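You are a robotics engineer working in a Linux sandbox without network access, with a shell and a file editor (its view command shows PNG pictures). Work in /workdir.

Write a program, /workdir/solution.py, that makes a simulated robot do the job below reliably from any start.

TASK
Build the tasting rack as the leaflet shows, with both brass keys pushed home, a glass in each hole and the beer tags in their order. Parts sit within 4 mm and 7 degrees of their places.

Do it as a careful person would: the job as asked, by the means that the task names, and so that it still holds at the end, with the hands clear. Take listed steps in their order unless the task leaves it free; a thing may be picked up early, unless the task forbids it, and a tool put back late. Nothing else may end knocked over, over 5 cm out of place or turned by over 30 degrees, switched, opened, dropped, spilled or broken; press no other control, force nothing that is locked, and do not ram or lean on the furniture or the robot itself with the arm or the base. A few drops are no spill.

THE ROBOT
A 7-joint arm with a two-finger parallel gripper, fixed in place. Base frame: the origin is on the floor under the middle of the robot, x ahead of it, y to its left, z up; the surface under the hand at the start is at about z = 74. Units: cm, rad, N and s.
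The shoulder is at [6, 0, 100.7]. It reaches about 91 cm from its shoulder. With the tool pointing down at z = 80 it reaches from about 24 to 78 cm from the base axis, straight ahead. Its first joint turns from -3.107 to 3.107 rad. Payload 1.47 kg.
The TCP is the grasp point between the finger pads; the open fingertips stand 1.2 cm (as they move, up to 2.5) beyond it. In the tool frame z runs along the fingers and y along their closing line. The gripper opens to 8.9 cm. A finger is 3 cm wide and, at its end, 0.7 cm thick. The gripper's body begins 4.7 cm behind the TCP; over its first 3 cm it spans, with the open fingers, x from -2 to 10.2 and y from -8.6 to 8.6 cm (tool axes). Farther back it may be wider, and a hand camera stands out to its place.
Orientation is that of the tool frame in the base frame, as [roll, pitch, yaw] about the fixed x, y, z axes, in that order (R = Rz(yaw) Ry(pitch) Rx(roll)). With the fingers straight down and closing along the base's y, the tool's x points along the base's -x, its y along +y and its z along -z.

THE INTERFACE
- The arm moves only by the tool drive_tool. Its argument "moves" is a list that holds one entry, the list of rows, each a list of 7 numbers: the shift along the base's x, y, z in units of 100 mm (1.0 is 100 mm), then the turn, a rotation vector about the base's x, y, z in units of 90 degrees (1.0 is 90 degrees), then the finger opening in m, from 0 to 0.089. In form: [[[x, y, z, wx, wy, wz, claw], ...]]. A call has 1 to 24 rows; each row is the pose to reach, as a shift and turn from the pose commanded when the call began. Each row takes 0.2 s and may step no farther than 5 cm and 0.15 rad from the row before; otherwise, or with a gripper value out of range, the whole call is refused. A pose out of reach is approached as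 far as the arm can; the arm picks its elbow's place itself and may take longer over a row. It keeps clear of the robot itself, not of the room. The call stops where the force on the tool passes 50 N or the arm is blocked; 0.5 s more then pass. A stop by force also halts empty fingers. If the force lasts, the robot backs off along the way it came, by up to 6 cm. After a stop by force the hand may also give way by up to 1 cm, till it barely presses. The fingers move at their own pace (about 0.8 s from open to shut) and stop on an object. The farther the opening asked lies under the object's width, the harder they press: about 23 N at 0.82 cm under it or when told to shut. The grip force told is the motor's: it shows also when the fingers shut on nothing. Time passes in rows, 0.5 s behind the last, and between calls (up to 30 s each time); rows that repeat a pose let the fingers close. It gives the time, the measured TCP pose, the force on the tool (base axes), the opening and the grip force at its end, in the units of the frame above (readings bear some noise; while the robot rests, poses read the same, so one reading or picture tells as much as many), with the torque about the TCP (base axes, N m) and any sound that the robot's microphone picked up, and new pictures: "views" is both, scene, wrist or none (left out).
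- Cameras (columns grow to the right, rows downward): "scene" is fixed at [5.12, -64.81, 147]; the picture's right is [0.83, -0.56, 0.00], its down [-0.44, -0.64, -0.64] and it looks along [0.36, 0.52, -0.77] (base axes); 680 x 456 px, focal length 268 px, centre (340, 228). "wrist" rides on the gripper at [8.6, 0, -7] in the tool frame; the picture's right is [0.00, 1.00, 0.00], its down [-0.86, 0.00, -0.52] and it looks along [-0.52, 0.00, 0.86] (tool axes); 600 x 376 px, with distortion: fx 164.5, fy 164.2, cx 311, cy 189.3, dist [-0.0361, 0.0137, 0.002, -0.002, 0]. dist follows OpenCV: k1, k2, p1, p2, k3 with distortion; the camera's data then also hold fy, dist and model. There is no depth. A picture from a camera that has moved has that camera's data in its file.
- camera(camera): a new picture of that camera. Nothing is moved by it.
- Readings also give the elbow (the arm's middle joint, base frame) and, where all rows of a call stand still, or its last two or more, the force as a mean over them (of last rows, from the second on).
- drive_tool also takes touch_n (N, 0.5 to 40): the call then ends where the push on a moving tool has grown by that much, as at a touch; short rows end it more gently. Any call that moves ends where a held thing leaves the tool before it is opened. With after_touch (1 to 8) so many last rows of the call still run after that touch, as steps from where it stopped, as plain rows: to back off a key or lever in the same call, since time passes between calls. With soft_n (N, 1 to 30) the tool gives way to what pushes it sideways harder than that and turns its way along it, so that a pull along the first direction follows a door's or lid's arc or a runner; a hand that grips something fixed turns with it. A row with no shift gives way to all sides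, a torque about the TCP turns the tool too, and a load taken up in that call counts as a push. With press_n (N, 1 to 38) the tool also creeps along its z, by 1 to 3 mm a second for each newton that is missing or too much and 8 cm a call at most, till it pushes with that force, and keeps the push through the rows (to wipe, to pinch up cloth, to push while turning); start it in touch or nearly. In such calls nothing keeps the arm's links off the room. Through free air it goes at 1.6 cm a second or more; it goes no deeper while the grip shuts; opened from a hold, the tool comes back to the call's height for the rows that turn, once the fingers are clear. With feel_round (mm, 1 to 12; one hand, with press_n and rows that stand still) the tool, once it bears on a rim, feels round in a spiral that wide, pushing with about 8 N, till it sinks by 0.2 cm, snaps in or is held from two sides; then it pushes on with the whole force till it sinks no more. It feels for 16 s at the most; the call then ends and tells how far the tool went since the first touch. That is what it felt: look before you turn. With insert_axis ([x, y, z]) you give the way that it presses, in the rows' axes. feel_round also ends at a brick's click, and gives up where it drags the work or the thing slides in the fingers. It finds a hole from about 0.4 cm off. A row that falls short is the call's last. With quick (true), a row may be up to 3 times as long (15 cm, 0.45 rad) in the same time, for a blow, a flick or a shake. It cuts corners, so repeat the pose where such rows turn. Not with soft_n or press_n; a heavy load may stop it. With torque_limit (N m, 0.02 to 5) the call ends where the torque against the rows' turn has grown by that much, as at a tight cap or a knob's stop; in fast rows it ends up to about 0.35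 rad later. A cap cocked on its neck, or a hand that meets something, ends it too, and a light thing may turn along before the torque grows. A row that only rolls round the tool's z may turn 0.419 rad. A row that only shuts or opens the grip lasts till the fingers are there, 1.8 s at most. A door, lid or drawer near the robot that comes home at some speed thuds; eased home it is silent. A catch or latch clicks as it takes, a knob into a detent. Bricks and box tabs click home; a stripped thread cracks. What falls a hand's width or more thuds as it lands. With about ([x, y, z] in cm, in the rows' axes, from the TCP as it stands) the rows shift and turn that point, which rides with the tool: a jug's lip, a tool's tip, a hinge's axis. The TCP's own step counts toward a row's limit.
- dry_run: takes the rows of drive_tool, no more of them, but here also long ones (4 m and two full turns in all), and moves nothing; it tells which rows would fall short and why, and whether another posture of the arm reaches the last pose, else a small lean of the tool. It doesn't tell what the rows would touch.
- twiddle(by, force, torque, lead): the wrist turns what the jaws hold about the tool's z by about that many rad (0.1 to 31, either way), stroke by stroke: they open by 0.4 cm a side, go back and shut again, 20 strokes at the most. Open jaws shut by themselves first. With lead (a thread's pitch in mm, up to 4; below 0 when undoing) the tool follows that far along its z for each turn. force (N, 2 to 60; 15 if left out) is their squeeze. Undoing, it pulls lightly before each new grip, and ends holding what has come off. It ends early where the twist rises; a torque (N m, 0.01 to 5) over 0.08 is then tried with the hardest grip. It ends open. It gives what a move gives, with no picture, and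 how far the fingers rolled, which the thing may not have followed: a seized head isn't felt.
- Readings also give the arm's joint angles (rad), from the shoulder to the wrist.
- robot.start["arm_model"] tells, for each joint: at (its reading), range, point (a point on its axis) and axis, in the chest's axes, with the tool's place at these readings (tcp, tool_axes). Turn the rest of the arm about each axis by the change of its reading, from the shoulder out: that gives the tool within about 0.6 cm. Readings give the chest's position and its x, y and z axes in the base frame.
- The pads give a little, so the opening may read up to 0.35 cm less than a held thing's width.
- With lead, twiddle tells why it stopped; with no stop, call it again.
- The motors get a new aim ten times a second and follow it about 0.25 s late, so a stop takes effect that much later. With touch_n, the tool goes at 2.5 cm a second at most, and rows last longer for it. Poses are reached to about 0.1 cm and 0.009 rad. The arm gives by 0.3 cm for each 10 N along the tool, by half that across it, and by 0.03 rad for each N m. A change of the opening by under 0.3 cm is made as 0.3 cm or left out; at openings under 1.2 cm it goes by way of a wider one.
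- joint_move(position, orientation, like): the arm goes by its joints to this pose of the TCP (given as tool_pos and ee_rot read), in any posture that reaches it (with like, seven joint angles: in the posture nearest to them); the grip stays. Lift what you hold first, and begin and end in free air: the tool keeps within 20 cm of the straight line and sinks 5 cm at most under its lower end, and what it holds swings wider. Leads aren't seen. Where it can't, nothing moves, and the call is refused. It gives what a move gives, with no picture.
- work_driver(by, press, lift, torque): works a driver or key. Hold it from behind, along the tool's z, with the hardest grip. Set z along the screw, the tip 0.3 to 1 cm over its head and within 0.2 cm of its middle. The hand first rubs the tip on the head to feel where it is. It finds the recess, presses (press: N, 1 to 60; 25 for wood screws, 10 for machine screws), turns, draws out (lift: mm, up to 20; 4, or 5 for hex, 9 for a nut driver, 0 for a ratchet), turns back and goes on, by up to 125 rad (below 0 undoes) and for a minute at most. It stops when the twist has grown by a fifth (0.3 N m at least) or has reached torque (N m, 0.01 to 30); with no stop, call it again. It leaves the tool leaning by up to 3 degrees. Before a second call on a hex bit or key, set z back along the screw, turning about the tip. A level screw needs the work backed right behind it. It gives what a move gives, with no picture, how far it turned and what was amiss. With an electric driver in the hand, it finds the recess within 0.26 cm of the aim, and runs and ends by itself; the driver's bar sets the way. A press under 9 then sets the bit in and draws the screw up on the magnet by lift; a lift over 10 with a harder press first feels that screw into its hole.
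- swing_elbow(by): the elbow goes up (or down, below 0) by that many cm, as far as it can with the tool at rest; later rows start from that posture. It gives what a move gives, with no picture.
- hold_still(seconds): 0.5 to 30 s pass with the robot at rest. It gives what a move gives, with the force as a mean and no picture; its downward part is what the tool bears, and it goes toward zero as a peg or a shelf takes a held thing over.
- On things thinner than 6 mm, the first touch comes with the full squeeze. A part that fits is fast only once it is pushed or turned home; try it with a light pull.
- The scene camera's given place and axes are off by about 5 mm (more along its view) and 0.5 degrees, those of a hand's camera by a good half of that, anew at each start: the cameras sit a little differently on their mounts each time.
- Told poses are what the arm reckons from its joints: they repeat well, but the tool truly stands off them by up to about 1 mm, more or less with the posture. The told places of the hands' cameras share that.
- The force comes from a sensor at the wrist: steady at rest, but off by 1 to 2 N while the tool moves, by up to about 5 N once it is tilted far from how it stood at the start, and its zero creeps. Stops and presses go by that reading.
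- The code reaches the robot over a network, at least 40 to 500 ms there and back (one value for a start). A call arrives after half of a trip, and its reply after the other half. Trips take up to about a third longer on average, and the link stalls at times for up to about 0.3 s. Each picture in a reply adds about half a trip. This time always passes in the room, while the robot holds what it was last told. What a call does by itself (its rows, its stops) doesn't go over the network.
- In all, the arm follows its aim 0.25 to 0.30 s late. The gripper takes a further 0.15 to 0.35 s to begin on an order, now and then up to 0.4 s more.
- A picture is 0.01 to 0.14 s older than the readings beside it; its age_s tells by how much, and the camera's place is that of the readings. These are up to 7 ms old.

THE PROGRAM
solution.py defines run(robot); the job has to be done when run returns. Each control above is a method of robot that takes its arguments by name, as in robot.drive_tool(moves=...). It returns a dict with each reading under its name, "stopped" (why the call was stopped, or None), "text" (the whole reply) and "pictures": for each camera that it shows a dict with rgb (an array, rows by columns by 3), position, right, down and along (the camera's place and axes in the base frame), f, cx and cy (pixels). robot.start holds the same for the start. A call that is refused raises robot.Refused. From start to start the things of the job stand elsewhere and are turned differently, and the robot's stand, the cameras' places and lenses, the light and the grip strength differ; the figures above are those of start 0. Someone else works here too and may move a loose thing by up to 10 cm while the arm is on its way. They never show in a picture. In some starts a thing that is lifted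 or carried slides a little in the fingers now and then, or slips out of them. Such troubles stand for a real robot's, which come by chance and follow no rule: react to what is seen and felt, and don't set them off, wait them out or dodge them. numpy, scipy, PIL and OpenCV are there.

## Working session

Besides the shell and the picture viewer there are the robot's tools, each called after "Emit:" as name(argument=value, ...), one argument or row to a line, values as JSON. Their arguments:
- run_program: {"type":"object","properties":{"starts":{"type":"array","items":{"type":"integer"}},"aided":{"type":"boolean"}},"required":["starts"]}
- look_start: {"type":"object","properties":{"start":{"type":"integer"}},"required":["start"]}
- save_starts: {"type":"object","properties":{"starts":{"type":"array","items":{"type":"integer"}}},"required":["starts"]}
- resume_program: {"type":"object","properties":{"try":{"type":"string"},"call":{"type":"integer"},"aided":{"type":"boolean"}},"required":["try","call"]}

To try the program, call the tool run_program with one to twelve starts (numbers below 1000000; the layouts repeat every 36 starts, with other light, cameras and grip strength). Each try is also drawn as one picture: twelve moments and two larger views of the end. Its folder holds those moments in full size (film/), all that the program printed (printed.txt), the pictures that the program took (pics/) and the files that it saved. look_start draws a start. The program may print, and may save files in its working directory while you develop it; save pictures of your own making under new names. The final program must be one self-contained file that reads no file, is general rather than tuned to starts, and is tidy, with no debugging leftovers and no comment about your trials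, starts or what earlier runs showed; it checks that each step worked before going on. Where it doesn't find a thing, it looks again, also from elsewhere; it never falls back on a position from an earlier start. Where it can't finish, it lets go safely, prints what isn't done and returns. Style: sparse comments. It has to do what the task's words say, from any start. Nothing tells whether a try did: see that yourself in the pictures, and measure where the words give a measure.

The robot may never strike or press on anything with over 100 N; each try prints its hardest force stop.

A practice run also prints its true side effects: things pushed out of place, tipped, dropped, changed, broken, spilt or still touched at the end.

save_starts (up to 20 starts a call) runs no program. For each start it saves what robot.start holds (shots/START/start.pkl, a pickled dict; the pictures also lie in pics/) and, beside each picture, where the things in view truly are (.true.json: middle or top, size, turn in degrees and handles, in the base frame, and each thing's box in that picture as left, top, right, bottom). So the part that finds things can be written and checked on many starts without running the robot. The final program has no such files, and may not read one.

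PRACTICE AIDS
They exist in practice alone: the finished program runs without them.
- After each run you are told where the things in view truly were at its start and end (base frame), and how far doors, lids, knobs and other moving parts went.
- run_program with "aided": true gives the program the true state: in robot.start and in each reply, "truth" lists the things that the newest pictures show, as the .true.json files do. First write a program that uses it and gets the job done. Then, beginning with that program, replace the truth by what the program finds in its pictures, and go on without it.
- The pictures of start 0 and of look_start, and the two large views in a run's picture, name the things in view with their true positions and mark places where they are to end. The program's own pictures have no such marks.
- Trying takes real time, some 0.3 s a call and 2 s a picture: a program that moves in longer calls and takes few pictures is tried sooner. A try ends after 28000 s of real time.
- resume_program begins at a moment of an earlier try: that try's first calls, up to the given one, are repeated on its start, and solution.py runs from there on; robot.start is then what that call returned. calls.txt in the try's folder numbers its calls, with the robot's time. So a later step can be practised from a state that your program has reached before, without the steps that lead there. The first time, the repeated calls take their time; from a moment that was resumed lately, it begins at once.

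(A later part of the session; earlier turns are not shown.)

```bash
cd /workdir && OMP_NUM_THREADS=1 python3 verdict.py 025; ls runs | tail -15; cat runs/025_start96/notes.txt | tail -80
```

```text
025_start100 worst 0.16 OK t=562
025_start101 worst 0.20 OK t=542
025_start102 worst 0.21 OK t=520
025_start103 worst 0.29 OK t=686
025_start104 worst 0.13 OK t=562
025_start105 worst 0.17 OK t=586
025_start106 worst 0.24 OK t=484
025_start107 worst 0.18 OK t=678
025_start96 worst 0.23 OK t=818
025_start97 worst 0.16 OK t=526
025_start98 worst 0.12 OK t=464
025_start99 worst 0.17 OK t=982
024_start93
024_start94
024_start95
025_start100
025_start101
025_start102
025_start103
025_start104
025_start105
025_start106
025_start107
025_start96
025_start97
025_start98
025_start99
304 fit block [0.019 0.003 0.001 0.    0.    0.001] 0.909 190
304 fit stout tag [-0.007  0.011 -0.    -0.    -0.    -0.002] 0.864 95
307 grip 0.69 [-0.7 -0.1 -0.1] (np.float64(0.04669085605603845), np.float64(0.003679390787868621))
308 lift 0.69 [-0.5 -0.1 -0.3] None
309 travel 19 [-0.116 41.792 83.078  1.705  0.     0.   ] [-0.065  0.054 -0.052  2.414  0.009  0.674 -1.716] None
310 inhand stout tag [-0.015  0.013  0.011 -0.    -0.001  0.001] 0.734 94
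310 fit paddle [ 0.04  -0.018  0.002 -0.     0.    -0.   ] 0.852 69
312 lower [ 0.017 -0.029 -0.093] [-0.7 -0.1  0.7] stopped in row 16: the force o
315 travel 5 [-0.158 31.945 85.791  1.747  0.     0.   ] [-0.089 -0.344 -0.073  2.73  -0.044  0.75  -1.71 ] None
316 fit paddle [-0.027  0.03   0.001  0.    -0.     0.001] 0.886 163
316 fit stout tag [-0.023  0.093 -0.025  0.    -0.002 -0.001] 0.977 86
316 confirm stout tag True 0.099 0.002
316 pick glass [ 60. -43.  74.] 2.922 5.2 [-0.672 69.042 83.731 -0.113  0.     0.   ]
317 travel 20 [-0.672 69.042 88.231 -0.113  0.     0.   ] [-0.513  0.934 -0.33   0.922  0.271  1.318  0.005] None
318 rim 0.91438675 [-0. -0.  0.]
321 grip 5.0 [-0.8 -0.4  0.2] (np.float64(0.08930174260132322), np.float64(0.006461277792970201))
322 lift 5.0 [-0.7 -0.4 -1.4] None
323 travel 22 [ 0.4   51.535 93.439  0.666  0.     0.   ] [ 0.271  0.182  0.138  1.916 -0.031  1.049 -0.646] None
324 fit paddle [ 0.052 -0.067  0.002  0.     0.    -0.001] 0.939 108
327 lower [ 0.066  0.058 -0.004] [-0.6 -0.2 -0.1] stopped in row 7: the force on
330 fit paddle [-0.046  0.002  0.006  0.     0.    -0.003] 0.825 207
330 rim 0.75421506 [0.08 0.16 0.  ]
330 confirm glass True 0.179 0.0
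330 pick glass [ 58.  -30.4  74. ] 2.895 5.2 [-0.529 60.247 83.731  0.005  0.     0.   ]
331 travel 20 [-0.529 60.247 88.231  0.005  0.     0.   ] [-0.284  0.545 -0.307  1.573  0.182  1.056 -0.117] None
332 rim 0.9009599 [ 0.08 -0.    0.  ]
335 grip 5.08 [-0.5 -0.3  0.2] (np.float64(0.04047541684045155), np.float64(0.001508276534752711))
336 lift 5.08 [-0.6 -0.3 -1.4] None
337 travel 20 [ 0.282 49.575 93.447  1.041  0.     0.   ] [ 0.154  0.117  0.136  1.998 -0.021  1.028 -1.019] None
338 fit paddle [ 0.008  0.068  0.004 -0.     0.     0.002] 0.763 167
341 lower [ 0.024 -0.02  -0.013] [-0.9  0.   0. ] stopped in row 7: the force on
344 fit paddle [ 0.028 -0.049 -0.007  0.     0.    -0.001] 0.782 372
344 rim 0.75245804 [0.08 0.   0.  ]
344 confirm glass True 0.08 0.0
344 pick glass [ 40.6 -31.   74. ] 2.878 5.2 [-0.731 46.469 83.731 -0.055  0.     0.   ]
345 travel 18 [-0.731 46.469 88.231 -0.055  0.     0.   ] [-0.38   0.099 -0.356  2.187  0.042  0.866  0.024] None
346 rim 0.92510194 [-0.08 -0.    0.  ]
349 grip 5.12 [-0.9 -0.6  0.1] (np.float64(0.055994251665264776), np.float64(0.005016049264185116))
350 lift 5.12 [-0.8 -0.5 -1.4] None
351 travel 22 [ 0.158 48.345 93.444  1.166  0.     0.   ] [ 0.113  0.077  0.044  2.047  0.     1.018 -1.166] None
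352 fit paddle [-0.034  0.012  0.002  0.     0.    -0.   ] 0.775 141
355 lower [ 0.04   0.03  -0.016] [-0.8  0.   0.3] stopped in row 7: the force on
358 fit paddle [-0.005 -0.032 -0.004  0.     0.     0.001] 0.812 350
358 rim 0.7447557 [0.08 0.08 0.  ]
358 confirm glass True 0.113 0.0
358 pick glass [ 29.2 -35.6  74. ] 2.865 5.2 [-0.993 42.505 83.731 -0.054  0.     0.   ]
359 travel 20 [-0.993 42.505 88.231 -0.054  0.     0.   ] [-0.548 -0.033 -0.443  2.337 -0.019  0.836  0.066] None
360 rim 0.9328158 [-0.08  0.08  0.  ]
363 grip 5.04 [-0.8 -0.5  0.1] (np.float64(0.06775280090003535), np.float64(0.0013395959738084044))
364 lift 5.04 [-0.8 -0.2 -1. ] None
366 travel 24 [ 0.03  47.823 93.441  1.296  0.     0.   ] [ 0.08   0.061 -0.052  2.066  0.005  1.012 -1.299] None
367 fit paddle [ 0.003  0.037  0.004  0.     0.    -0.002] 0.717 157
370 lower [0.076 0.028 0.019] [-1.  -0.3  0.5] stopped in row 7: the force on
373 fit paddle [-0.006 -0.052 -0.002  0.     0.     0.001] 0.769 323
373 rim 0.7400034 [0.08 0.   0.  ]
373 confirm glass True 0.08 0.0
373 pick glass [ 32.6 -20.6  74. ] 2.868 5.2 [-0.659 33.657 83.731 -0.126  0.     0.   ]
374 travel 18 [-0.659 33.657 88.231 -0.126  0.     0.   ] [-0.419 -0.337 -0.239  2.632 -0.106  0.845  0.209] None
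375 rim 0.9088937 [ 0.08 -0.08  0.  ]
378 grip 5.04 [-0.9 -0.4  0.3] (np.float64(0.056896107189007464), np.float64(0.00317541759045268))
379 lift 5.04 [-1.1 -0.4 -1.2] None
380 travel 12 [-0.1   48.14  93.444 -1.193  0.     0.   ] [-0.244  0.073  0.147  2.053 -0.012  1.016  1.192] None
381 fit paddle [ 0.076  0.138 -0.001 -0.    -0.    -0.002] 0.821 115
384 lower [ 0.028 -0.016 -0.028] [-1.  -0.6  0.4] stopped in row 7: the force on
387 fit paddle [-0.036 -0.058  0.002  0.    -0.     0.002] 0.716 247
387 rim 0.7846404 [-0.    0.08  0.  ]
387 confirm glass True 0.08 0.0
388 travel 17 [ 0.462 44.063 96.     0.     0.     0.   ] [ 0.091 -0.093  0.365  2.157  0.031  1.073 -0.023] None
390 travel 9 [-0.172 39.702 96.     0.     0.     0.   ] [-0.209 -0.232  0.033  2.307  0.009  1.066 -0.009] None
391 fit paddle [-0.005 -0.008 -0.002  0.     0.     0.001] 0.628 765
391 fit leg [ 0.036 -0.027  0.001  0.002  0.003  0.   ] 0.591 39
391 fit leg [-0.009  0.043  0.001 -0.003 -0.001  0.001] 0.636 42
391 fit deck [ 0.003 -0.013  0.008 -0.001  0.    -0.001] 0.68 431
391 fit key [-0.017 -0.039  0.008  0.    -0.    -0.   ] 0.8 48
391 fit key [-0.002  0.155  0.008 -0.002 -0.    -0.   ] 0.638 37
391 fit pilsner tag [-0.027  0.063 -0.008 -0.001  0.     0.001] 0.918 112
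391 fit wheat tag [-0.041  0.018 -0.013 -0.001 -0.     0.001] 0.887 126
391 fit pale ale tag [ 0.006 -0.006 -0.022 -0.     0.003  0.001] 0.795 140
391 fit amber tag [ 0.01  -0.024 -0.014  0.001  0.002  0.002] 0.923 143
391 fit stout tag [ 0.028 -0.084 -0.008  0.001  0.003 -0.002] 0.924 122
```

```bash
cd /workdir && cat src/k_build.py
```

```text
LEG_PLACES, DECK_PLACE = [frame((x, ROW_Y, 0)) for x in (-LEG_X, LEG_X)], frame((0, ROW_Y, 5))
KEY_PLACES, KEY_HANDOVER = [flat(-17.65, ROW_Y, 5, np.pi), flat(17.65, ROW_Y, 5, 0)], 1.05
ENTRY = {LEG: 1.05, TAG: 1.1, DECK: 3.75, GLASS: 5.0}
SEATED = {LEG: 0.6, TAG: 0.6, DECK: 1.2, GLASS: 2.2}
PECKS = 0.12 * np.array([(0, 0), (1, 0), (-1, 0), (0, 1), (0, -1), (1, 1), (-1, -1), (1, -1), (-1, 1), (2.2, 0), (-2.2, 0),
                         (2.2, 1), (-2.2, -1), (2.2, -1), (-2.2, 1), (0, 2), (0, -2)])
Step = collections.namedtuple("Step", "name place things")


class Builder(Hand):
    """The steps of the leaflet."""

    def __init__(self, robot):
        super().__init__(robot)
        table, self.relaid, self.in_doubt, self.slant = self.table, set(), False, itertools.cycle((0, 0.2, -0.2))
        self.steps = [Step("leg", place, table.legs) for place in LEG_PLACES] + [Step("deck", DECK_PLACE, [table.deck])]
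        self.steps += [Step("key", place, table.keys) for place in KEY_PLACES]
        self.steps += [Step(tag.name, frame((x, TAG_Y, -1.1)), [tag]) for x, tag in zip(PLACES_X, table.tags)]
        self.steps += [Step("glass", frame((x, ROW_Y, 0)), table.glasses) for x in PLACES_X]

    def open_steps(self):
        paddle = self.table.paddle
        return [step for step in self.steps if not any(
            t.base is paddle and norm(t.pos - apply(paddle.pose, step.place[:3, 3])) < 1 for t in step.things)]

    def survey(self):
        """Finds everything that is still needed, looking from more places while something is missing."""
        table, joints, first = self.table, self.arm.joints, self.table.top is None
        views, table.known, spot = [], not first, self.arm.tool[:3, 3]
        if first:
            for bearing in (np.clip(joints.bearing(self.arm.tool[:3, 3]), -0.3, 0.3), 0.7, -0.7):
                self.arm.settle(self.lookout(bearing, 42, 108, 0.5))
                views.append(self.look())
                if table.choose(table.paddle, views, [p for _, p in spot_paddle(views)]):
                    break
        if table.paddle.pose is None:
            raise Trouble("the paddle was not found")
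        bearing, missing = joints.bearing(table.paddle.pos) + next(self.slant), []
        for tour in (((-0.5, 54, 0.45), (-0.8, 42, 0.1), (0, 38, 0.3), (0.6, 48, 0.35)),
                     ((0.9, 40, 0.1), (0.2, 58, 0.4), (-0.3, 36, 0), (-0.9, 58, 0.3), (-1.3, 42, 0.2))):
            for turned, out, lean in tour:
                self.travel(self.lookout(bearing + turned, out, 106, lean), MAX_WIDTH)
                views.append(self.look())
            missing = self.find_all(views, first)
            if not missing:
                table.known = True
                return table.map_top(views) if first else self.recheck(self.look_round(spot), spot)
        raise Trouble("not found: " + ", ".join(missing))

    def find_all(self, views, first):
        table, joints = self.table, self.arm.joints

        def find(thing, spot):
            known = [] if thing.pose is None else [thing.pose]
            return table.choose(thing, views, known) or table.choose(thing, views, [p for _, p in spot(views)])

        if first:
            self.calibrate(views, [table.paddle])
        spots = [(table.paddle, spot_paddle), (table.leaflet, spot_leaflet)] + [(table.deck, spot_deck)] * first
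        missing = [thing.name for thing, spot in spots if not find(thing, spot)]
        if missing:
            return missing
        if first:
            close = []
            for roll in (-1.9, 0, 1.9):
                self.travel(self.lookout(joints.bearing(table.paddle.pos), joints.distance(table.paddle.pos) - 6, 91, 0, roll))
                close.append(self.look())
            self.calibrate(views + close, [table.paddle, table.deck])
            table.track(table.leaflet, views)
        return ["block"] * (not table.find_block(views)) + ["a glass or key"] * (first and not table.find_loose(views))

    def calibrate(self, views, flats):
        """Finds how the camera really sits on the hand, together with the places of flat things on the table."""
        def pose(x, k):
            return flats[k].pose @ flat(x[7 + 3 * k], x[8 + 3 * k], x[6], x[9 + 3 * k])

        fit = Fit([Sight(v, thing.shape, lambda x, v=v, k=k: inv(v.told @ nudge(x)) @ pose(x, k))
                   for v in views for k, thing in enumerate(flats)],
                  [0.3] * 3 + [0.008] * 3 + [0.05] + [1, 1, 0.1] * len(flats), (7, 6, 4, 3, 2, 1.5, 1.5),
                  np.r_[self.mount[:3, 3], turn_of(self.mount), np.zeros(1 + 3 * len(flats))])
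        log("calibrate", fit.x, fit.share)
        self.mount = nudge(fit.x)
        for k, thing in enumerate(flats):
            thing.pose = pose(fit.x, k)
        for view in views:
            view.pose = view.told @ self.mount

    def follow_rack(self, views, shape=None):
        """Updates the rack's pose by the pieces that matter for a part of this shape."""
        table = self.table
        by = [table.paddle] + [t for t in table.legs + [table.deck] * (shape is not TAG) if t.base is table.paddle]
        extra = solids_of(table.held.shape, inv(views[0].pose) @ self.arm.tool @ self.in_hand, 0.1) if table.held else []
        table.known = table.track(table.paddle, views, by, 0.5, 10, spread=NEARLY, extra=extra)
        if not table.known:
            raise Trouble("the rack is not where it was")

    def line_up(self, place):
        """Brings the held part over its place by a picture; gives the tool's pose with the part seated."""
        paddle, shape = self.table.paddle, self.table.held.shape
        above = Z * (ENTRY[shape] + 2.6)
        aside = -11 * paddle.pose[:3, 1] * np.sign(paddle.pose[:3, 1] @ paddle.pos) * (shape is DECK)
        self.travel(shifted(paddle.pose @ place @ inv(self.in_hand), above + aside))
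        view = self.look()
        self.inspect(view)
        self.follow_rack([view], shape)
        T = paddle.pose @ place @ inv(self.in_hand)
        self.arm.move(shifted(T, above - Z * 0.3), step=2, wait=1)
        self.check_hold()
        return T

    def insert(self, place):
        """Lowers the held part into its place, which is given in the paddle's frame."""
        thing = self.table.held
        T = self.line_up(place)
        if self.lower(T) > SEATED[thing.shape] and not self.feel_in(place, T):
            self.arm.shift(Z * (ENTRY[thing.shape] + 1), step=0.5)
            raise Trouble(f"the {thing.name} does not go in")
        self.release()
        self.back_off()
        self.confirm(thing, place)

    def feel_in(self, place, T):
        """Measures beside the slot how far the part has slid in the fingers, then tries spots round the aim."""
        arm, shape = self.arm, self.table.held.shape
        axes = self.table.paddle.pose[:3, :2].T[[0, 1] if shape is TAG else [1, 0]]
        arm.shift(Z * (ENTRY[shape] + 0.4), step=0.5)
        if shape in (LEG, TAG):
            arm.shift(0.6 * axes[1])
            slid = self.lower(shifted(T, 0.6 * axes[1]), 0.2) - ENTRY[shape]
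            log("slid", slid)
            self.in_hand = inv(T) @ shifted(T @ self.in_hand, -Z * slid * (slid > 0.2))
            arm.shift(Z * 0.6, step=0.5)
        T = self.line_up(place)
        for peck in PECKS * (1 if shape in (LEG, TAG) else 2):
            aim = shifted(T, peck @ axes)
            arm.move(shifted(aim, Z * (arm.aim - aim)[2, 3]), wait=1)
            left = self.lower(aim, 0.2)
            if left < SEATED[shape]:
                return True
            arm.shift(Z * max(0.5, ENTRY[shape] + 0.5 - left), step=0.5)
        return False

    def confirm(self, thing, place):
        """Checks by a picture that a part sits in its place; a tag shows that only from the front."""
        table = self.table
        thing.pose, thing.base = table.paddle.pose @ place, table.paddle
        front = shifted(self.arm.aim, 2 * Z - 10 * table.paddle.pose[:3, 1])
        views = thing.shape is TAG and self.look_from(front) or [self.look()]
        self.follow_rack(views, thing.shape)
        wanted = thing.pose
        if thing.shape is GLASS:
            seen = self.sight(thing, views[0])
        else:
            seen = table.track(thing, views, least=10, share=0.42, spread=(.1, .1, .05, .01, .01, .01), reaches=(3, 2, 1.5))
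        far, angle = gap(thing.pose, wanted)
        log("confirm", thing.name, seen, far, angle)
        if not seen or angle > 0.09 or far > (0.22 if thing.shape is KEY and not thing.sure else 0.35):
            raise thing.lose("does not sit in its place")

    def insert_key(self, place):
        """Slides the key part way in along the deck, lets go, and pushes it home with shut fingers."""
        arm, table = self.arm, self.table

        def key_out(out, aside=0.0, up=0.0):
            return table.paddle.pose @ place @ frame((out, aside, up)) @ inv(self.in_hand)

        self.travel(key_out(2.6, up=2.2))
        view = self.look()
        self.inspect(view)
        self.follow_rack([view])
        arm.move(key_out(2.5, up=1.9))
        if self.lower(key_out(2.5, up=1.1), 0.2, 3) < -0.3:
            self.lower(key_out(2.5, up=0.15), 0.08, 2)
        up = max((arm.tool - key_out(2.5))[2, 3], -0.15) + 0.06
        for aside, higher in ((0, 0), (0.13, 0), (-0.13, 0), (0, 0.12), (0.26, 0.05), (-0.26, 0.05)):
            arm.move(key_out(2.5, aside, up + higher), step=0.3)
            arm.move(key_out(KEY_HANDOVER, aside, up + higher), step=0.1, touch_n=4)
            self.check_hold()
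            log("slide", (inv(table.paddle.pose @ place) @ arm.tool @ self.in_hand)[:3, 3])
            if (inv(table.paddle.pose @ place) @ arm.tool @ self.in_hand)[0, 3] < 1.4:
                key = self.release()
                arm.shift(3 * (table.paddle.pose @ place)[:3, 0], step=1)
                return self.push_home(key, place)
        arm.move(key_out(2.6, up=up + 0.2), step=0.5)
        arm.shift(Z * 1.5)
        raise Trouble("the key does not go in")

    def pusher(self, place):
        """The tool's pose with shut fingers behind a key that is home."""
        home, things = self.table.paddle.pose @ place, Obstacles([self.table.leaflet])
        poses = [home @ frame(X * 2.1) @ hold.tool(0) for hold in HOLDS[KEY]]
        return max(poses, key=lambda T: max(self.merit(T, 0, things), -9) - gap(T, self.arm.aim)[1])

    def push_home(self, key, place):
        arm, out, pusher = self.arm, (self.table.paddle.pose @ place)[:3, 0], self.pusher(place)
        arm.move(shifted(pusher, out * 1.7), opening=0, wait=3)
        arm.move(pusher, step=0.1, touch_n=3)
        log("home", (arm.tool - pusher)[:3, 3] @ out, arm.force, arm.stopped and arm.stopped[:30])
        arm.shift(out * 1.0, opening=3.0)
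        self.back_off()
        self.confirm(key, place)

    def reclaim(self, thing):
        """Finds a lost part, and takes it as done if it sits in an open place."""
        table = self.table
        self.search(thing)
        for step in self.open_steps():
            for turned in HOLDS[thing.shape][0].turns if thing in step.things else ():
                place = step.place @ turned
                off = inv(table.paddle.pose @ place) @ thing.pose
                far, angle = norm(apply(off, thing.shape.middle) - thing.shape.middle), norm(turn_of(off))
                if thing.shape is KEY and 0.2 < off[0, 3] < 1.5 and norm(off[1:3, 3]) < 0.35 and angle < 0.3:
                    self.travel(shifted(self.pusher(place), (table.paddle.pose @ place)[:3, 0] * 1.7 + Z * 3), 0)
                    return self.push_home(thing, place)
                if far < 0.35 and (thing.upright if thing.shape is GLASS else angle < 0.1):
                    thing.pose, thing.base = table.paddle.pose @ place, table.paddle
                    return

    def awkward_key(self):
        """A key that the hand could hardly take once the legs and the deck stand."""
        table = self.table
        fixed = [table.paddle, table.leaflet] + [Thing("", step.things[0].shape, table.paddle.pose @ step.place) for step in self.steps[:3]]
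        for key in (t for t in table.keys if t not in self.relaid):
            later = self.plan_move(key, fixed)
            if not later or later[0].merit < 0:
                now = self.plan_move(key, fixed[:2])
                if now and (not later or now[0].merit > later[0].merit + 0.5):
                    return key

    def fill(self, step):
        """Puts a part into the step's place, or first sets it where it can be gripped for that."""
        table, shape = self.table, step.things[0].shape
        goal = table.paddle.pose @ step.place @ frame(X * KEY_HANDOVER * (shape is KEY))
        loose = sorted((t for t in step.things if t.base is not table.paddle), key=lambda t: -self.arm.joints.distance(t.pos))

        def first_grip(**options):
            return next(filter(None, (self.plan_grip(t, [goal], **options) for t in loose)), None)

        grip = first_grip(least=0.3)
        if not grip and (shape is not KEY or loose[-1] in self.relaid):
            grip = first_grip()
        if not grip:
            return self.relaid.add(self.relay(loose[-1]))
        self.pick(grip)
        (self.insert_key if shape is KEY else self.insert)(step.place @ grip.put_turn)

    def astray(self, thing):
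        """Whether a loose part has fallen over or lies on the rack."""
        rack = Obstacles(self.table.group(self.table.paddle))
        return thing.base is None and (not thing.upright or rack.nearest(apply(thing.pose, thing.shape.skin) - Z * 0.3).min() < -0.1)

    def review(self):
        """Looks the rack over and marks as lost what is out of place with no stray part on it; tells whether it is complete."""
        table, joints, views = self.table, self.arm.joints, []
        for x in (-16, 16):
            spot = apply(table.paddle.pose, (x, ROW_Y, 0))
            self.travel(self.lookout(joints.bearing(spot), joints.distance(spot) - 9, TABLE + 22, 0), MAX_WIDTH)
            views.append(self.look())
        self.follow_rack(views)
        strays = list(filter(self.astray, table.parts))
        for thing in table.group(table.paddle)[1:]:
            covered = strays and Obstacles(strays).nearest(apply(thing.pose, thing.shape.skin)).min() < 1.5
            if not covered and table.missing(thing, views):
                log("OUT", thing.name)
                print("Trouble:", thing.lose("is out of place"))
        self.in_doubt = False
        return not self.open_steps()

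    def act(self):
        """Does the next thing that is due; tells whether the job is done."""
        table = self.table
        if table.held:
            return self.put_away()
        if not table.known:
            return self.survey()
        for thing in table.parts:
            if thing.pose is None:
                return self.reclaim(thing)
        steps = self.open_steps()
        if self.in_doubt or not steps:
            return self.review()
        for thing in table.parts:
            if self.astray(thing) and not (thing is table.deck and steps[0].name == "deck"):
                self.in_doubt = Obstacles(table.group(table.paddle)).nearest(apply(thing.pose, thing.shape.skin)).min() < 3
                self.relay(thing)
                return False
        key = len(steps) == len(self.steps) and self.awkward_key()
        return self.relaid.add(self.relay(key)) if key else self.fill(steps[0])

    def build(self, patience=24):
        """Works till the job is done, or till that many actions in a row have brought it no further."""
        fewest, idle = len(self.steps), 0
        while idle < patience:
            try:
                if self.act():
                    return True
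            except (Trouble, self.arm.robot.Refused) as trouble:
                log("TROUBLE", trouble, self.arm.stopped)
                print("Trouble:", trouble)
                self.in_doubt = True
            except Hopeless as reason:
                print("Giving up:", reason)
                break
            left = len(self.open_steps())
            fewest, idle = (left, 0) if left < fewest else (fewest, idle + 1)
        return False

    def give_up(self):
        """Lets go of what is held once it rests on something, and takes the hand up."""
        arm = self.arm
        if self.table.held:
            arm.shift(Z * (TABLE - arm.aim[2, 3]), step=0.4, touch_n=4)
            self.release()
            self.back_off()
        arm.shift(Z * max(0, TABLE + 20 - arm.aim[2, 3]), step=1, touch_n=10)


def run(robot):
    builder = Builder(robot)
    if not builder.build():
        log("GAVE UP")
        builder.give_up()
        print("Not done:", ", ".join(step.name for step in builder.open_steps()) or "the last check of the rack")
```

```bash
cd /workdir && grep -n -i "key\|home\|slide\|TROUBLE" runs/025_start96/notes.txt | head -90; cat runs/025_start96/printed.txt
```

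```text
19:17 fit key [ 0.036  0.006 -0.046 -0.     0.    -0.007] 0.942 97
20:17 fit key [ 0.224 -0.071 -0.155  0.     0.     0.029] 0.932 41
21:17 fit key [-0.311 -0.305 -0.293  0.    -0.    -0.038] 0.195 22
61:59 pick key [ 22.003 -25.418  74.   ] 0.464 1.4 [-1.016 31.04  77.005 -0.23  -0.034 -0.146]
64:63 fit key [ 0.097 -0.121 -0.     0.     0.     0.123] 0.986 72
68:70 inhand key [-0.008 -0.009  0.005  0.001 -0.001 -0.   ] 0.778 77
72:75 slide [1.078 0.023 0.095]
73:79 home -0.063 [0.1 0.2 0. ] None
75:82 fit key [-0.075  0.037 -0.008 -0.002 -0.003  0.   ] 0.929 79
76:82 confirm key True 0.084 0.003
77:82 pick key [22.897 -9.441 74.   ] 1.418 1.6 [-0.455 19.351 77.757  0.033 -0.01   0.3  ]
81:87 fit key [ 0.092 -0.057 -0.     0.     0.     0.049] 0.961 122
85:92 TROUBLE the key slipped out of the fingers stopped in row 10: the held thing left the tool; the commanded pose is now the measured one
91:102 fit key [ 0.513 -0.093  0.158  0.007  0.005  0.038] 0.017 8
92:102 fit key [ 0.009 -0.046  0.107  0.    -0.    -0.008] 0.964 347
93:102 fit key [ 0.095 -0.116  0.115 -0.     0.     0.39 ] 0.592 231
94:102 fit key [-0.017 -0.154  0.125  0.    -0.    -0.08 ] 0.506 166
95:102 fit key [ 0.107  0.145  0.151  0.    -0.    -0.048] 0.844 297
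96:102 fit key [-0.037 -0.305 -0.177  0.    -0.     0.112] 0.392 150
97:102 fit key [ 0.182  0.341  0.094 -0.    -0.    -0.147] 0.588 200
98:102 fit key [-0.064  0.088 -0.421 -0.    -0.    -0.097] 0.563 219
99:102 fit key [-0.223 -0.223 -0.605 -0.    -0.    -0.086] 0.496 183
100:102 fit key [ 0.085 -0.049  0.061  0.02  -0.037  0.123] 0.959 353
101:102 fit key [ 0.002 -0.103  0.019 -0.034  0.012 -0.064] 0.462 147
102:102 fit key [-0.154  0.06  -0.047 -0.035  0.     0.279] 0.575 211
103:102 fit key [ 0.251 -0.183  0.098  0.    -0.038  0.54 ] 0.691 260
104:102 fit key [ 0.047 -0.029  0.14   0.063  0.106 -0.036] 0.501 181
105:102 fit key [ 0.052 -0.093 -0.219  0.026 -0.179 -0.031] 0.529 184
106:102 fit key [ 0.149  0.153  0.146  0.034 -0.045 -0.18 ] 0.753 232
107:102 fit key [ 0.108 -0.098 -0.011 -0.114  0.131 -0.133] 0.566 241
109:102 locate key 1.037 [34.555 12.025 75.661] [-1.  0.  0.]
116:106 fit key [ 0.031 -0.008  0.006  0.001  0.001 -0.   ] 0.793 46
117:106 pick key [34.48  11.078 75.75 ] 2.527 1.4 [ 0.454 31.954 76.586 -2.103 -0.827  0.487]
119:108 fit key [ 0.015  0.015 -0.001  0.     0.    -0.001] 1.0 106
123:115 inhand key [ 0.057  0.032  0.015 -0.001  0.001  0.   ] 0.708 51
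125:120 fit key [-0.063  0.024 -0.    -0.    -0.    -0.025] 0.915 97
126:120 pick key [32.024 21.916 74.   ] 1.451 1.4 [ 0.675 33.359 76.846  0.896 -0.     0.   ]
129:123 fit key [ 0.    -0.058  0.    -0.     0.     0.003] 0.868 92
133:129 inhand key [-0.01   0.011  0.009 -0.001  0.001  0.001] 0.84 89
136:133 slide [ 1.309 -0.003  1.046]
137:137 home -0.054 [ 0.1 -0.3 -0.2] None
139:140 fit key [-0.04  -0.003  0.     0.    -0.001 -0.001] 0.268 11
140:140 confirm key False 0.0 0.0
141:140 TROUBLE the key does not sit in its place None
147:151 fit key [ 0.068  0.098 -0.107 -0.002 -0.002 -0.052] 0.394 87
148:151 fit key [ 0.082 -0.029 -0.013  0.     0.     0.047] 0.391 84
149:151 fit key [-0.153 -0.208  0.019 -0.    -0.     0.149] 0.444 59
150:151 fit key [ 0.079  0.003  0.003  0.     0.    -0.011] 0.808 235
151:151 fit key [-0.173  0.335 -0.099  0.     0.     0.04 ] 0.416 47
152:151 fit key [-0.231 -0.207  0.065  0.     0.    -0.217] 0.613 98
153:151 fit key [ 0.086  0.144 -0.402  0.     0.    -0.13 ] 0.562 140
154:151 fit key [-0.021 -0.148  0.107  0.     0.     0.019] 0.601 101
155:151 fit key [ 0.048 -0.047 -0.082 -0.    -0.     0.031] 0.405 83
156:151 fit key [ 0.165  0.229  0.159  0.075  0.003 -0.053] 0.523 161
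157:151 fit key [ 0.051  0.044 -0.035  0.058 -0.173 -0.015] 0.796 215
158:151 fit key [ 0.026 -0.321  0.127  0.049 -0.019  0.219] 0.624 98
159:151 fit key [-0.204  0.029 -0.012  0.063 -0.013 -0.086] 0.56 150
160:151 fit key [-0.258  0.219  0.072 -0.062  0.004  0.287] 0.675 156
161:151 fit key [-0.183  0.271 -0.193 -0.027  0.023  0.018] 0.326 57
162:151 fit key [-0.109 -0.178 -0.079  0.14   0.002 -0.063] 0.719 146
163:151 fit key [-0.212 -0.029  0.085 -0.021  0.035 -0.061] 0.383 100
165:151 locate key 0.97 [ 56.704 -14.253  74.735] [ 0. -1. -0.]
172:155 fit key [ 0.023  0.185  0.019 -0.002  0.001 -0.   ] 0.81 47
180:170 fit key [ 0.515 -0.475  0.016 -0.004 -0.001 -0.061] 0.534 228
181:170 fit key [ 0.147 -0.233 -0.212  0.    -0.    -0.139] 0.603 242
182:170 fit key [ 0.096 -0.011  0.053 -0.    -0.    -0.038] 0.958 430
183:170 fit key [ 0.058  0.115 -0.449  0.     0.    -0.152] 0.682 283
184:170 fit key [-0.36   0.148  0.139 -0.    -0.     0.34 ] 0.746 247
185:170 fit key [-0.167 -0.434 -0.022  0.     0.    -0.314] 0.713 271
186:170 fit key [-0.242  0.093  0.122 -0.     0.    -0.045] 0.524 184
187:170 fit key [ 0.121 -0.288  0.172 -0.    -0.     0.451] 0.728 259
188:170 fit key [ 0.048  0.038  0.141  0.    -0.    -0.238] 0.745 257
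189:170 fit key [ 0.138 -0.261 -0.258 -0.056 -0.027 -0.151] 0.64 267
190:170 fit key [ 0.049  0.047 -0.091 -0.259 -0.237  0.001] 0.917 453
191:170 fit key [-0.274  0.05  -0.068 -0.035 -0.233 -0.092] 0.573 239
192:170 fit key [ 0.056  0.014  0.22   0.287 -0.059  0.054] 0.889 351
193:170 fit key [-0.1   -0.44   0.155 -0.266 -0.169 -0.292] 0.686 306
194:170 fit key [-0.069  0.08   0.203 -0.032 -0.078  0.091] 0.425 177
195:170 fit key [-0.395  0.126  0.088 -0.038  0.019  0.329] 0.781 250
196:170 fit key [ 0.148  0.046 -0.23   0.157  0.008 -0.211] 0.516 227
198:170 locate key 1.159 [ 58.005 -20.294  74.693] [-0. -1.  0.]
206:175 fit key [ 0.009  0.097  0.028  0.     0.    -0.   ] 0.81 47
207:175 pick key [ 58.077 -19.347  74.7  ] 3.181 1.9 [-0.381 54.28  76.729 -2.837  0.026 -0.083]
210:180 fit key [ 0.012  0.002  0.001 -0.    -0.    -0.007] 1.0 116
214:187 inhand key [-0.043 -0.022  0.     0.    -0.003 -0.   ] 0.791 91
216:192 fit key [ 0.045 -0.008 -0.001 -0.    -0.    -0.003] 0.983 114
225:199 fit key [ 0.007  0.144  0.026 -0.001  0.001 -0.001] 0.793 46
226:199 pick key [ 44.995 -47.008  74.699] 2.394 1.4 [-0.906 58.373 76.633  0.904  0.754 -0.594]
229:203 fit key [-0.056  0.033 -0.001  0.    -0.    -0.009] 0.961 122
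233:209 inhand key [-0.048  0.023 -0.004 -0.001 -0.002  0.   ] 0.712 47
Trouble: the key slipped out of the fingers
Trouble: the key does not sit in its place
```

```bash
cd /workdir && grep -h " home " runs/02[0-5]_*/notes.txt | awk '{print $3}' | sort -n | awk '{a[NR]=$1} END{for(i=1;i<=NR;i+=int(NR/20)) printf "%s ", a[i]; print a[NR], NR}'; grep -h "confirm key" runs/02[0-5]_*/notes.txt | awk '{print $5}' | sort -n | tail -20 | tr '\n' ' '; cat verdict.py; cat q32.py
```

```text
-0.087 -0.054 -0.046 -0.034 -0.027 -0.016 0.0 0.005 0.011 0.017 0.019 0.023 0.025 0.031 0.035 0.04 0.044 0.047 0.054 0.06 0.065 0.074 0.082 0.095 0.111 0.111 97
0.059 0.061 0.061 0.061 0.062 0.062 0.064 0.064 0.065 0.065 0.067 0.073 0.079 0.081 0.083 0.083 0.084 0.086 0.086 0.094 exec(open('/workdir/dev.py').read())
def final_truth(run):
    L=readlog(run); out={}
    for n,name,kw,o,dt in L[-4:]:
        for t in o.get('truth',[]):
            lst=out.setdefault(t['name'],[])
            lst[:]=[u for u in lst if norm(np.array(u['centre'])-t['centre'])>1]+[t]
    return out,L
def verdict(run):
    T,L=final_truth(run)
    if 'flight paddle' not in T: return 'no truth'
    P=inv(tpose(T['flight paddle'][0],76.1,-3.3)); py=T['flight paddle'][0]['yaw']
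    want=[('rack leg',(x,2,3.25),180) for x in(-17.4,17.4)]+[('glass deck',(0,2,4.4),180)]+[('brass key',(x,2,5.95),180) for x in(-17.65,17.65)]
    want+=[(b+' tag',(x,-4.4,1.0),180) for b,x in zip(TAG_TINTS,PLACES_X)]+[('flight glass',(x,2,4.75),1) for x in PLACES_X]
    bad=[];worst=0
    for nm,p,per in want:
        c=[(norm(apply(P,t['centre'])-p),t) for t in T.get(nm,[])]
        if not c: bad.append(nm+' unseen'); continue
        d,t=min(c,key=lambda c:c[0]); worst=max(worst,d)
        if d>.38 or t['tilt']>5 or abs(wrap(t['yaw']-py,per))>5: bad.append('%s %.2f t%d'%(nm,d,t['tilt']))
    return 'worst %.2f %s t=%.0f'%(worst,bad or 'OK',[o['time_s'] for _,_,_,o,_ in L if 'time_s' in o][-1])
if __name__=='__main__':
  for r in sys.argv[1:]:
    for d in sorted(glob.glob(f'runs/{r}*')): print(d[5:],verdict(d[5:]),flush=True)
import sys; sys.argv0=sys.argv[:]
exec(open('/workdir/verdict.py').read().split("if __name__")[0])
for r in sys.argv[1:]:
  for d in sorted(glob.glob(f'runs/{r}*')):
    T,L=final_truth(d[5:])
    if 'flight paddle' not in T: continue
    P=inv(tpose(T['flight paddle'][0],76.1,-3.3))
    want=[('rack leg',(x,2,3.25)) for x in(-17.4,17.4)]+[('glass deck',(0,2,4.4))]+[('brass key',(x,2,5.95)) for x in(-17.65,17.65)]
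    want+=[('flight glass',(x,2,4.75)) for x in PLACES_X]
    s=''
    for nm,p in want:
        c=[(norm(apply(P,t['centre'])-p),apply(P,t['centre'])-p,t) for t in T.get(nm,[])]
        if c:
            _,e,t=min(c,key=lambda c:c[0]); s+=' %s%+3.0f,%+3.0f t%d'%(nm.split()[1][0],e[0]*100,e[1]*100,t['tilt'])
    print(d[5:8],d[14:],s)
```

```bash
cd /workdir && sed -n '130,142p;225,262p' runs/025_start96/notes.txt; OMP_NUM_THREADS=1 python3 q32.py 025 024 020; ls runs/025_start96
```

```text
126 grip 1.4 [ 0.2 -0.5 -0.3] (np.float64(0.04434256171696852), np.float64(0.006290581391155726))
127 lift 1.4 [ 0.1 -0.2 -1. ] None
128 travel 20 [-0.276 49.943 86.178  1.863  0.     0.   ] [-0.072  0.23  -0.213  2.082  0.061  0.829 -1.902] None
129 inhand key [-0.01   0.011  0.009 -0.001  0.001  0.001] 0.84 89
129 fit paddle [ 0.019 -0.055  0.009 -0.     0.     0.001] 0.855 195
131 lower [ 0.044  0.014 -0.287] [ 0.4 -0.4 -0.5] None
133 slide [ 1.309 -0.003  1.046]
137 home -0.054 [ 0.1 -0.3 -0.2] None
140 fit paddle [-0.006 -0.065  0.006 -0.     0.    -0.   ] 0.718 158
140 fit key [-0.04  -0.003  0.     0.    -0.001 -0.001] 0.268 11
140 confirm key False 0.0 0.0
140 TROUBLE the key does not sit in its place None
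142 travel 30 [-0.327 47.467 91.    -1.78   0.     0.   ] [ 0.087  0.089 -0.424  2.115  0.049  0.948  1.74 ] None
199 fit key [ 0.007  0.144  0.026 -0.001  0.001 -0.001] 0.793 46
199 pick key [ 44.995 -47.008  74.699] 2.394 1.4 [-0.906 58.373 76.633  0.904  0.754 -0.594]
200 travel 15 [-0.958 56.165 87.213  0.955  0.784 -0.555] [-0.993  0.349 -0.244  2.101  1.435  0.962 -2.278] None
202 travel 4 [-0.958 56.165 79.213  0.955  0.784 -0.555] [-1.023  0.545 -0.215  2.056  1.569  0.972 -2.456] None
203 fit key [-0.056  0.033 -0.001  0.    -0.    -0.009] 0.961 122
206 grip 1.4 [ 0.9 -1.   0.5] (np.float64(0.07932771203491314), np.float64(0.003725335987792253))
207 lift 1.4 [ 0.6 -1.4 -1.2] None
208 travel 21 [-0.914 62.144 80.017 -1.181  0.565  0.232] [-0.871  1.077 -0.468  0.983  0.871  1.618  0.723] None
209 inhand key [-0.048  0.023 -0.004 -0.001 -0.002  0.   ] 0.712 47
211 lower [ 0.029 -0.02   0.056] [-0.2  0.   0.1] stopped in row 17: the force o
214 fit key [ 0.045 -0.005 -0.     0.    -0.     0.023] 0.976 124
214 pick key [ 44.075 -46.934  74.   ] 1.557 1.4 [-0.883 61.432 76.846  0.357  0.    -0.   ]
215 travel 16 [-0.883 61.432 89.346  0.357  0.    -0.   ] [-0.504  0.614 -0.504  1.477  0.311  1.136 -0.536] None
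217 elbow [-0.627  0.581 -0.34   1.482  0.202  1.119 -0.473] None (np.float64(0.035935896854346734), np.float64(0.0030731843207248396))
218 travel 4 [-0.883 61.432 81.346  0.357  0.    -0.   ] [-0.637  0.677 -0.311  1.573  0.241  0.927 -0.506] None
219 fit key [-0.038 -0.067 -0.     0.     0.     0.01 ] 0.98 99
222 grip 1.4 [-0.4 -0.4  0. ] (np.float64(0.044248333837095886), np.float64(0.0027639081493428482))
223 lift 1.4 [-0.3 -0.3 -0.8] None
224 travel 13 [-0.277 49.974 86.178 -1.278  0.     0.   ] [ 0.054  0.243 -0.347  2.075  0.11   0.841  1.197] None
225 inhand key [-0.031  0.012 -0.001 -0.    -0.001 -0.   ] 0.884 84
225 fit paddle [ 0.029  0.043 -0.001  0.     0.    -0.001] 0.853 81
227 lower [ 0.012 -0.01  -0.451] [-0.4 -0.4 -0.3] None
228 lower [ 0.032  0.01  -0.181] [-0.4 -0.4  0.6] stopped in row 12: the force o
230 slide [1.037 0.007 0.01 ]
234 home 0.0 [-0.3 -1.2  0.1] None
237 fit paddle [-0.003  0.026 -0.005 -0.     0.     0.   ] 0.821 142
237 fit key [ 0.036 -0.029 -0.003  0.001 -0.001  0.001] 0.968 61
237 confirm key True 0.046 0.001
237 pick pilsner tag [51.136 42.121 74.503] 1.441 4.6 [ 0.751 61.738 80.022 -0.156  0.     0.   ]
238 travel 20 [ 0.751 61.738 84.522 -0.156  0.     0.   ] [ 0.599  0.627  0.192  1.534 -0.129  0.993  0.232] None
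239 fit block [-0.02  -0.008  0.006 -0.     0.     0.   ] 0.954 535
239 fit pilsner tag [-0.007  0.008 -0.     0.     0.     0.003] 1.0 110
242 grip 4.61 [-0.4 -0.7 -0.1] (np.float64(0.055415165155256685), np.float64(0.006125141702861823))
243 lift 4.61 [-0.6 -0.6 -0.6] None
244 travel 14 [ 0.452 45.759 84.245 -0.437  0.     0.   ] [ 0.384  0.143  0.068  2.257 -0.017  0.747  0.452] None
245 inhand pilsner tag [-0.028 -0.002  0.017 -0.    -0.009  0.   ] 0.903 139
245 fit paddle [-0.045  0.054 -0.007 -0.    -0.     0.003] 0.941 337
247 lower [-0.001 -0.003 -0.124] [-0.8 -0.6  0.8] stopped in row 16: the force o
025 100  l +5, -2 t0 l -3, +5 t0 d -2, +5 t0 k +9, +5 t0 k +0, +5 t0 g +0, -2 t0 g -5, +5 t0 g -9, -2 t0 g+14, +5 t1 g +2, +5 t0
025 101  l +1, +8 t0 l -6, -1 t0 d -7, -2 t0 k -3, +7 t0 k -1,-10 t0 g -8, +5 t0 g -8, +7 t0 g-17, +8 t0 g -7,+10 t0 g -6, +2 t0
025 102  l +2, -2 t0 l +4, +9 t0 d -7, +8 t0 k -3, -3 t0 k -1,+10 t0 g -8, -5 t0 g -8,+17 t0 g -7, +8 t0 g +2,+20 t0 g -7,+12 t0
025 103  l +0,-25 t0 l -4, +8 t0 d-12, -5 t0 k -4,-29 t0 k +2, +1 t0 g -8,-14 t0 g -4,-19 t0 g -2, -4 t0 g -9, +0 t0 g +3, +7 t0
025 104  l -8, -2 t0 l -9, +0 t0 d-13, -2 t0 k -2, -7 t0 k -5, +7 t0 g +6, -7 t0 g -9, -1 t0 g -1,-10 t0 g +2, +1 t0 g +1,-10 t0
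025 105  l -3, +2 t0 l +1, +4 t0 d -2,+13 t0 k +1,+11 t0 k +6, +6 t0 g -3, +8 t0 g -2,+10 t0 g +8,+13 t0 g -0, +5 t0 g +0, +8 t0
025 106  l -4,-13 t0 l-11,+18 t0 d-19, +5 t0 k -8,-16 t0 k -8,+21 t0 g-14,-11 t0 g-23, -4 t0 g-11, -1 t0 g-20, +6 t0 g-15,+15 t0
025 107  l +0, -5 t0 l -1, +3 t0 d -1, -8 t0 k -4,-16 t0 k -4, +8 t0 g+11, -7 t0 g -6,-10 t0 g -1, -8 t0 g -1,+16 t0 g +2, +4 t0
025 96  l +3, +6 t0 l +4, +5 t0 d +4,+16 t0 k-22, +7 t0 k -1, +5 t0 g -6,+18 t0 g +3, +7 t0 g -6,+16 t0 g +4, +5 t0 g -6, +4 t0
025 97  l -8, +1 t0 l -4, +2 t0 d -7, -5 t0 k-12, +2 t0 k -1, +1 t0 g -6, -4 t0 g-10, -1 t0 g -7, -5 t0 g-11, -2 t0 g-14, +1 t0
025 98  l +0,+10 t0 l +0, +0 t0 d +0, +0 t0 k +5,+10 t0 k +5, +0 t0 g +0,+10 t0 g +0, +0 t0 g +0,+10 t0 g +0, +0 t0 g-10, +0 t0
025 99  l +9, -3 t0 l +1, -6 t0 d +1, +6 t0 k -2,-10 t0 k -3, +2 t0 g -3, -1 t0 g -1, -4 t0 g -6,-15 t0 g-11, +3 t0 g+13, +7 t0
024 84  l +6,+12 t0 l -2, +1 t0 d -3,+12 t0 k +1,+13 t0 k +3, -0 t0 g +7,+15 t0 g +7,+13 t0 g +7,+11 t0 g +7, -0 t0 g +8, +8 t0
024 85  l+10,+10 t0 l +0,-10 t0 d+10, +0 t0 k +5,+20 t0 k +5,-10 t0 g+10,+20 t0 g -0,+10 t0 g+10,+10 t0 g+10, +0 t0 g -0, +0 t0
024 86  l +4,+26 t0 l +4, -5 t0 d +4,+16 t0 k -1,+27 t0 k +9, -5 t0 g +4,+27 t0 g +4,+27 t0 g +4,+16 t0 g +4,+15 t0 g +4, +4 t0
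024 87  l +2,-10 t0 l -6,+15 t0 d -6, -1 t0 k -2,-10 t0 k-10, +9 t0 g-10, -8 t0 g-22, +2 t0 g +1, +6 t0 g -4,+10 t0 g -8,+14 t0
024 88  l +0, +0 t0 l +0, +0 t0 d +0,-10 t0 k -5, +0 t0 k -5,-10 t0 g+10,-10 t0 g+10, +0 t0 g+10,-10 t0 g+10, +0 t0 g-10, +0 t0
024 89  l +1, -0 t0 l +3, -4 t0 d +6, +1 t0 k -4, -9 t0 k +0, -1 t0 g-10, -0 t0 g+10, +9 t0 g+15, +6 t0 g +5, +6 t0 g +9, +4 t0
024 90  l +3,-19 t0 l +4, +2 t0 d +8,-12 t0 k +8,-29 t0 k +7, +6 t0 g -5,-23 t0 g +9,-23 t0 g +8,-12 t0 g +6, +0 t0 g -2, +4 t0
024 91  l -9,-13 t0 l -4, +2 t0 d-14,-12 t0 k-12,-12 t0 k -8, +8 t0 g-13,-11 t0 g -3, -8 t0 g -0,-13 t0 g -4,-10 t0 g -7, +8 t0
024 92  l +4,+26 t0 l +4, -5 t0 d +4,+16 t0 k -1,+27 t0 k -1, -5 t0 g+14,+27 t0 g+14,+16 t0 g+14,+16 t0 g+14, +5 t0 g +4, +4 t0
024 93  l +1,+21 t0 l +2,-12 t0 d +6, -1 t0 k -4,+14 t0 k -2, -4 t0 g +2, +7 t0 g -5,+14 t0 g+16, -2 t0 g-12, -3 t0 g +1, +1 t0
024 94  l -4,-10 t0 l -2, +3 t0 d +2, -8 t0 k -9,-13 t0 k -7, +5 t0 g-14, +3 t0 g +0,-12 t0 g -9, +1 t0 g -6, -5 t0 g -4, -0 t0
024 95  l +3, +6 t0 l -6, -4 t0 d -7, -4 t0 k -2, +7 t0 k -1, -5 t0 g -7, +8 t0 g -7, -3 t0 g -7, -4 t0 g -7,-15 t0 g -6, -6 t0
020 36  l -5, -7 t0 l-12, +1 t0 d-13, +2 t0 k-10, -6 t0 k -7, +0 t0 g -4, +5 t0 g-13, +4 t0 g-13, +2 t0 g-22,+11 t0 g -2, +8 t0
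020 45  l -3, -0 t0 l +5, -2 t0 d +5, +2 t0 k +0, -7 t0 k +1, +5 t0 g -1, +3 t0 g +9, +3 t0 g+11, -5 t0 g+14, +2 t0 g +3, +9 t0
020 52  l +0, +0 t0 l +0, +0 t0 d-10, +0 t0 k -5, +0 t0 k -5,+10 t0 g +0, +0 t0 g +0, +0 t0 g +0,+10 t0 g +0,+10 t0 g +0,+10 t0
020 63  l +9, -3 t0 l +1, -6 t0 d +1, -8 t0 k +5, -3 t0 k -3,-12 t0 g-11, +6 t0 g+13, -4 t0 g +1, -8 t0 g +3, +3 t0 g -1, -7 t0
020 64  l +5, -2 t0 l -3, +5 t0 d -2, +5 t0 k +2, -2 t0 k -7, -2 t0 g +0, -2 t0 g-12, -2 t0 g-16, +5 t0 g -0, +5 t0 g +2, +5 t0
020 65  l +1, +8 t0 l -6, +9 t0 d -8,+18 t0 k -4,+17 t0 k -1,+10 t0 g +2, +5 t0 g +2,+17 t0 g -7, +8 t0 g -7,+10 t0 g-17,+11 t0
020 66  l +2, -2 t0 l +4, +9 t0 d +3, +9 t0 k +7, -3 t0 k -1,+10 t0 g +2, +5 t0 g +3, -3 t0 g +3, +9 t0 g +3,+10 t0 g -7,+12 t0
020 67  l-11,-16 t0 l -4, +8 t0 d-12, -5 t0 k -5,-19 t0 k -9,+10 t0 g -9, -4 t0 g-16, +0 t0 g-13, +5 t0 g +2, -8 t0 g -7, +6 t0
020 68  l -5,-12 t0 l -9, +0 t0 d -1,-10 t0 k -2, -7 t0 k -3, -3 t0 g -3, -9 t0 g +0, +2 t0 g -4, +0 t0 g +5, -9 t0 g-11, -3 t0
020 69  l +7, +2 t0 l +2, -6 t0 d -1, -7 t0 k +2, +1 t0 k +7, -4 t0 g +7, -2 t0 g-12, -0 t0 g -1, +3 t0 g +0, -5 t0 g+11, -2 t0
020 70  l+10,-11 t0 l +3,+20 t0 d -5, +7 t0 k +6,-14 t0 k +6,+23 t0 g -8, -3 t0 g -9, -2 t0 g-12,+13 t0 g +6,+23 t0 g -8, +9 t0
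020 71  l -1,-19 t0 l -1, +3 t0 d -1, -8 t0 k +4,-10 t0 k +3,+15 t0 g -3, -6 t0 g +2, -3 t0 g -1, -8 t0 g+11, +1 t0 g-21,-15 t2
calls.txt
dumps.pkl
film
film.png
log.pkl
notes.txt
pics
printed.txt
solution.py
```

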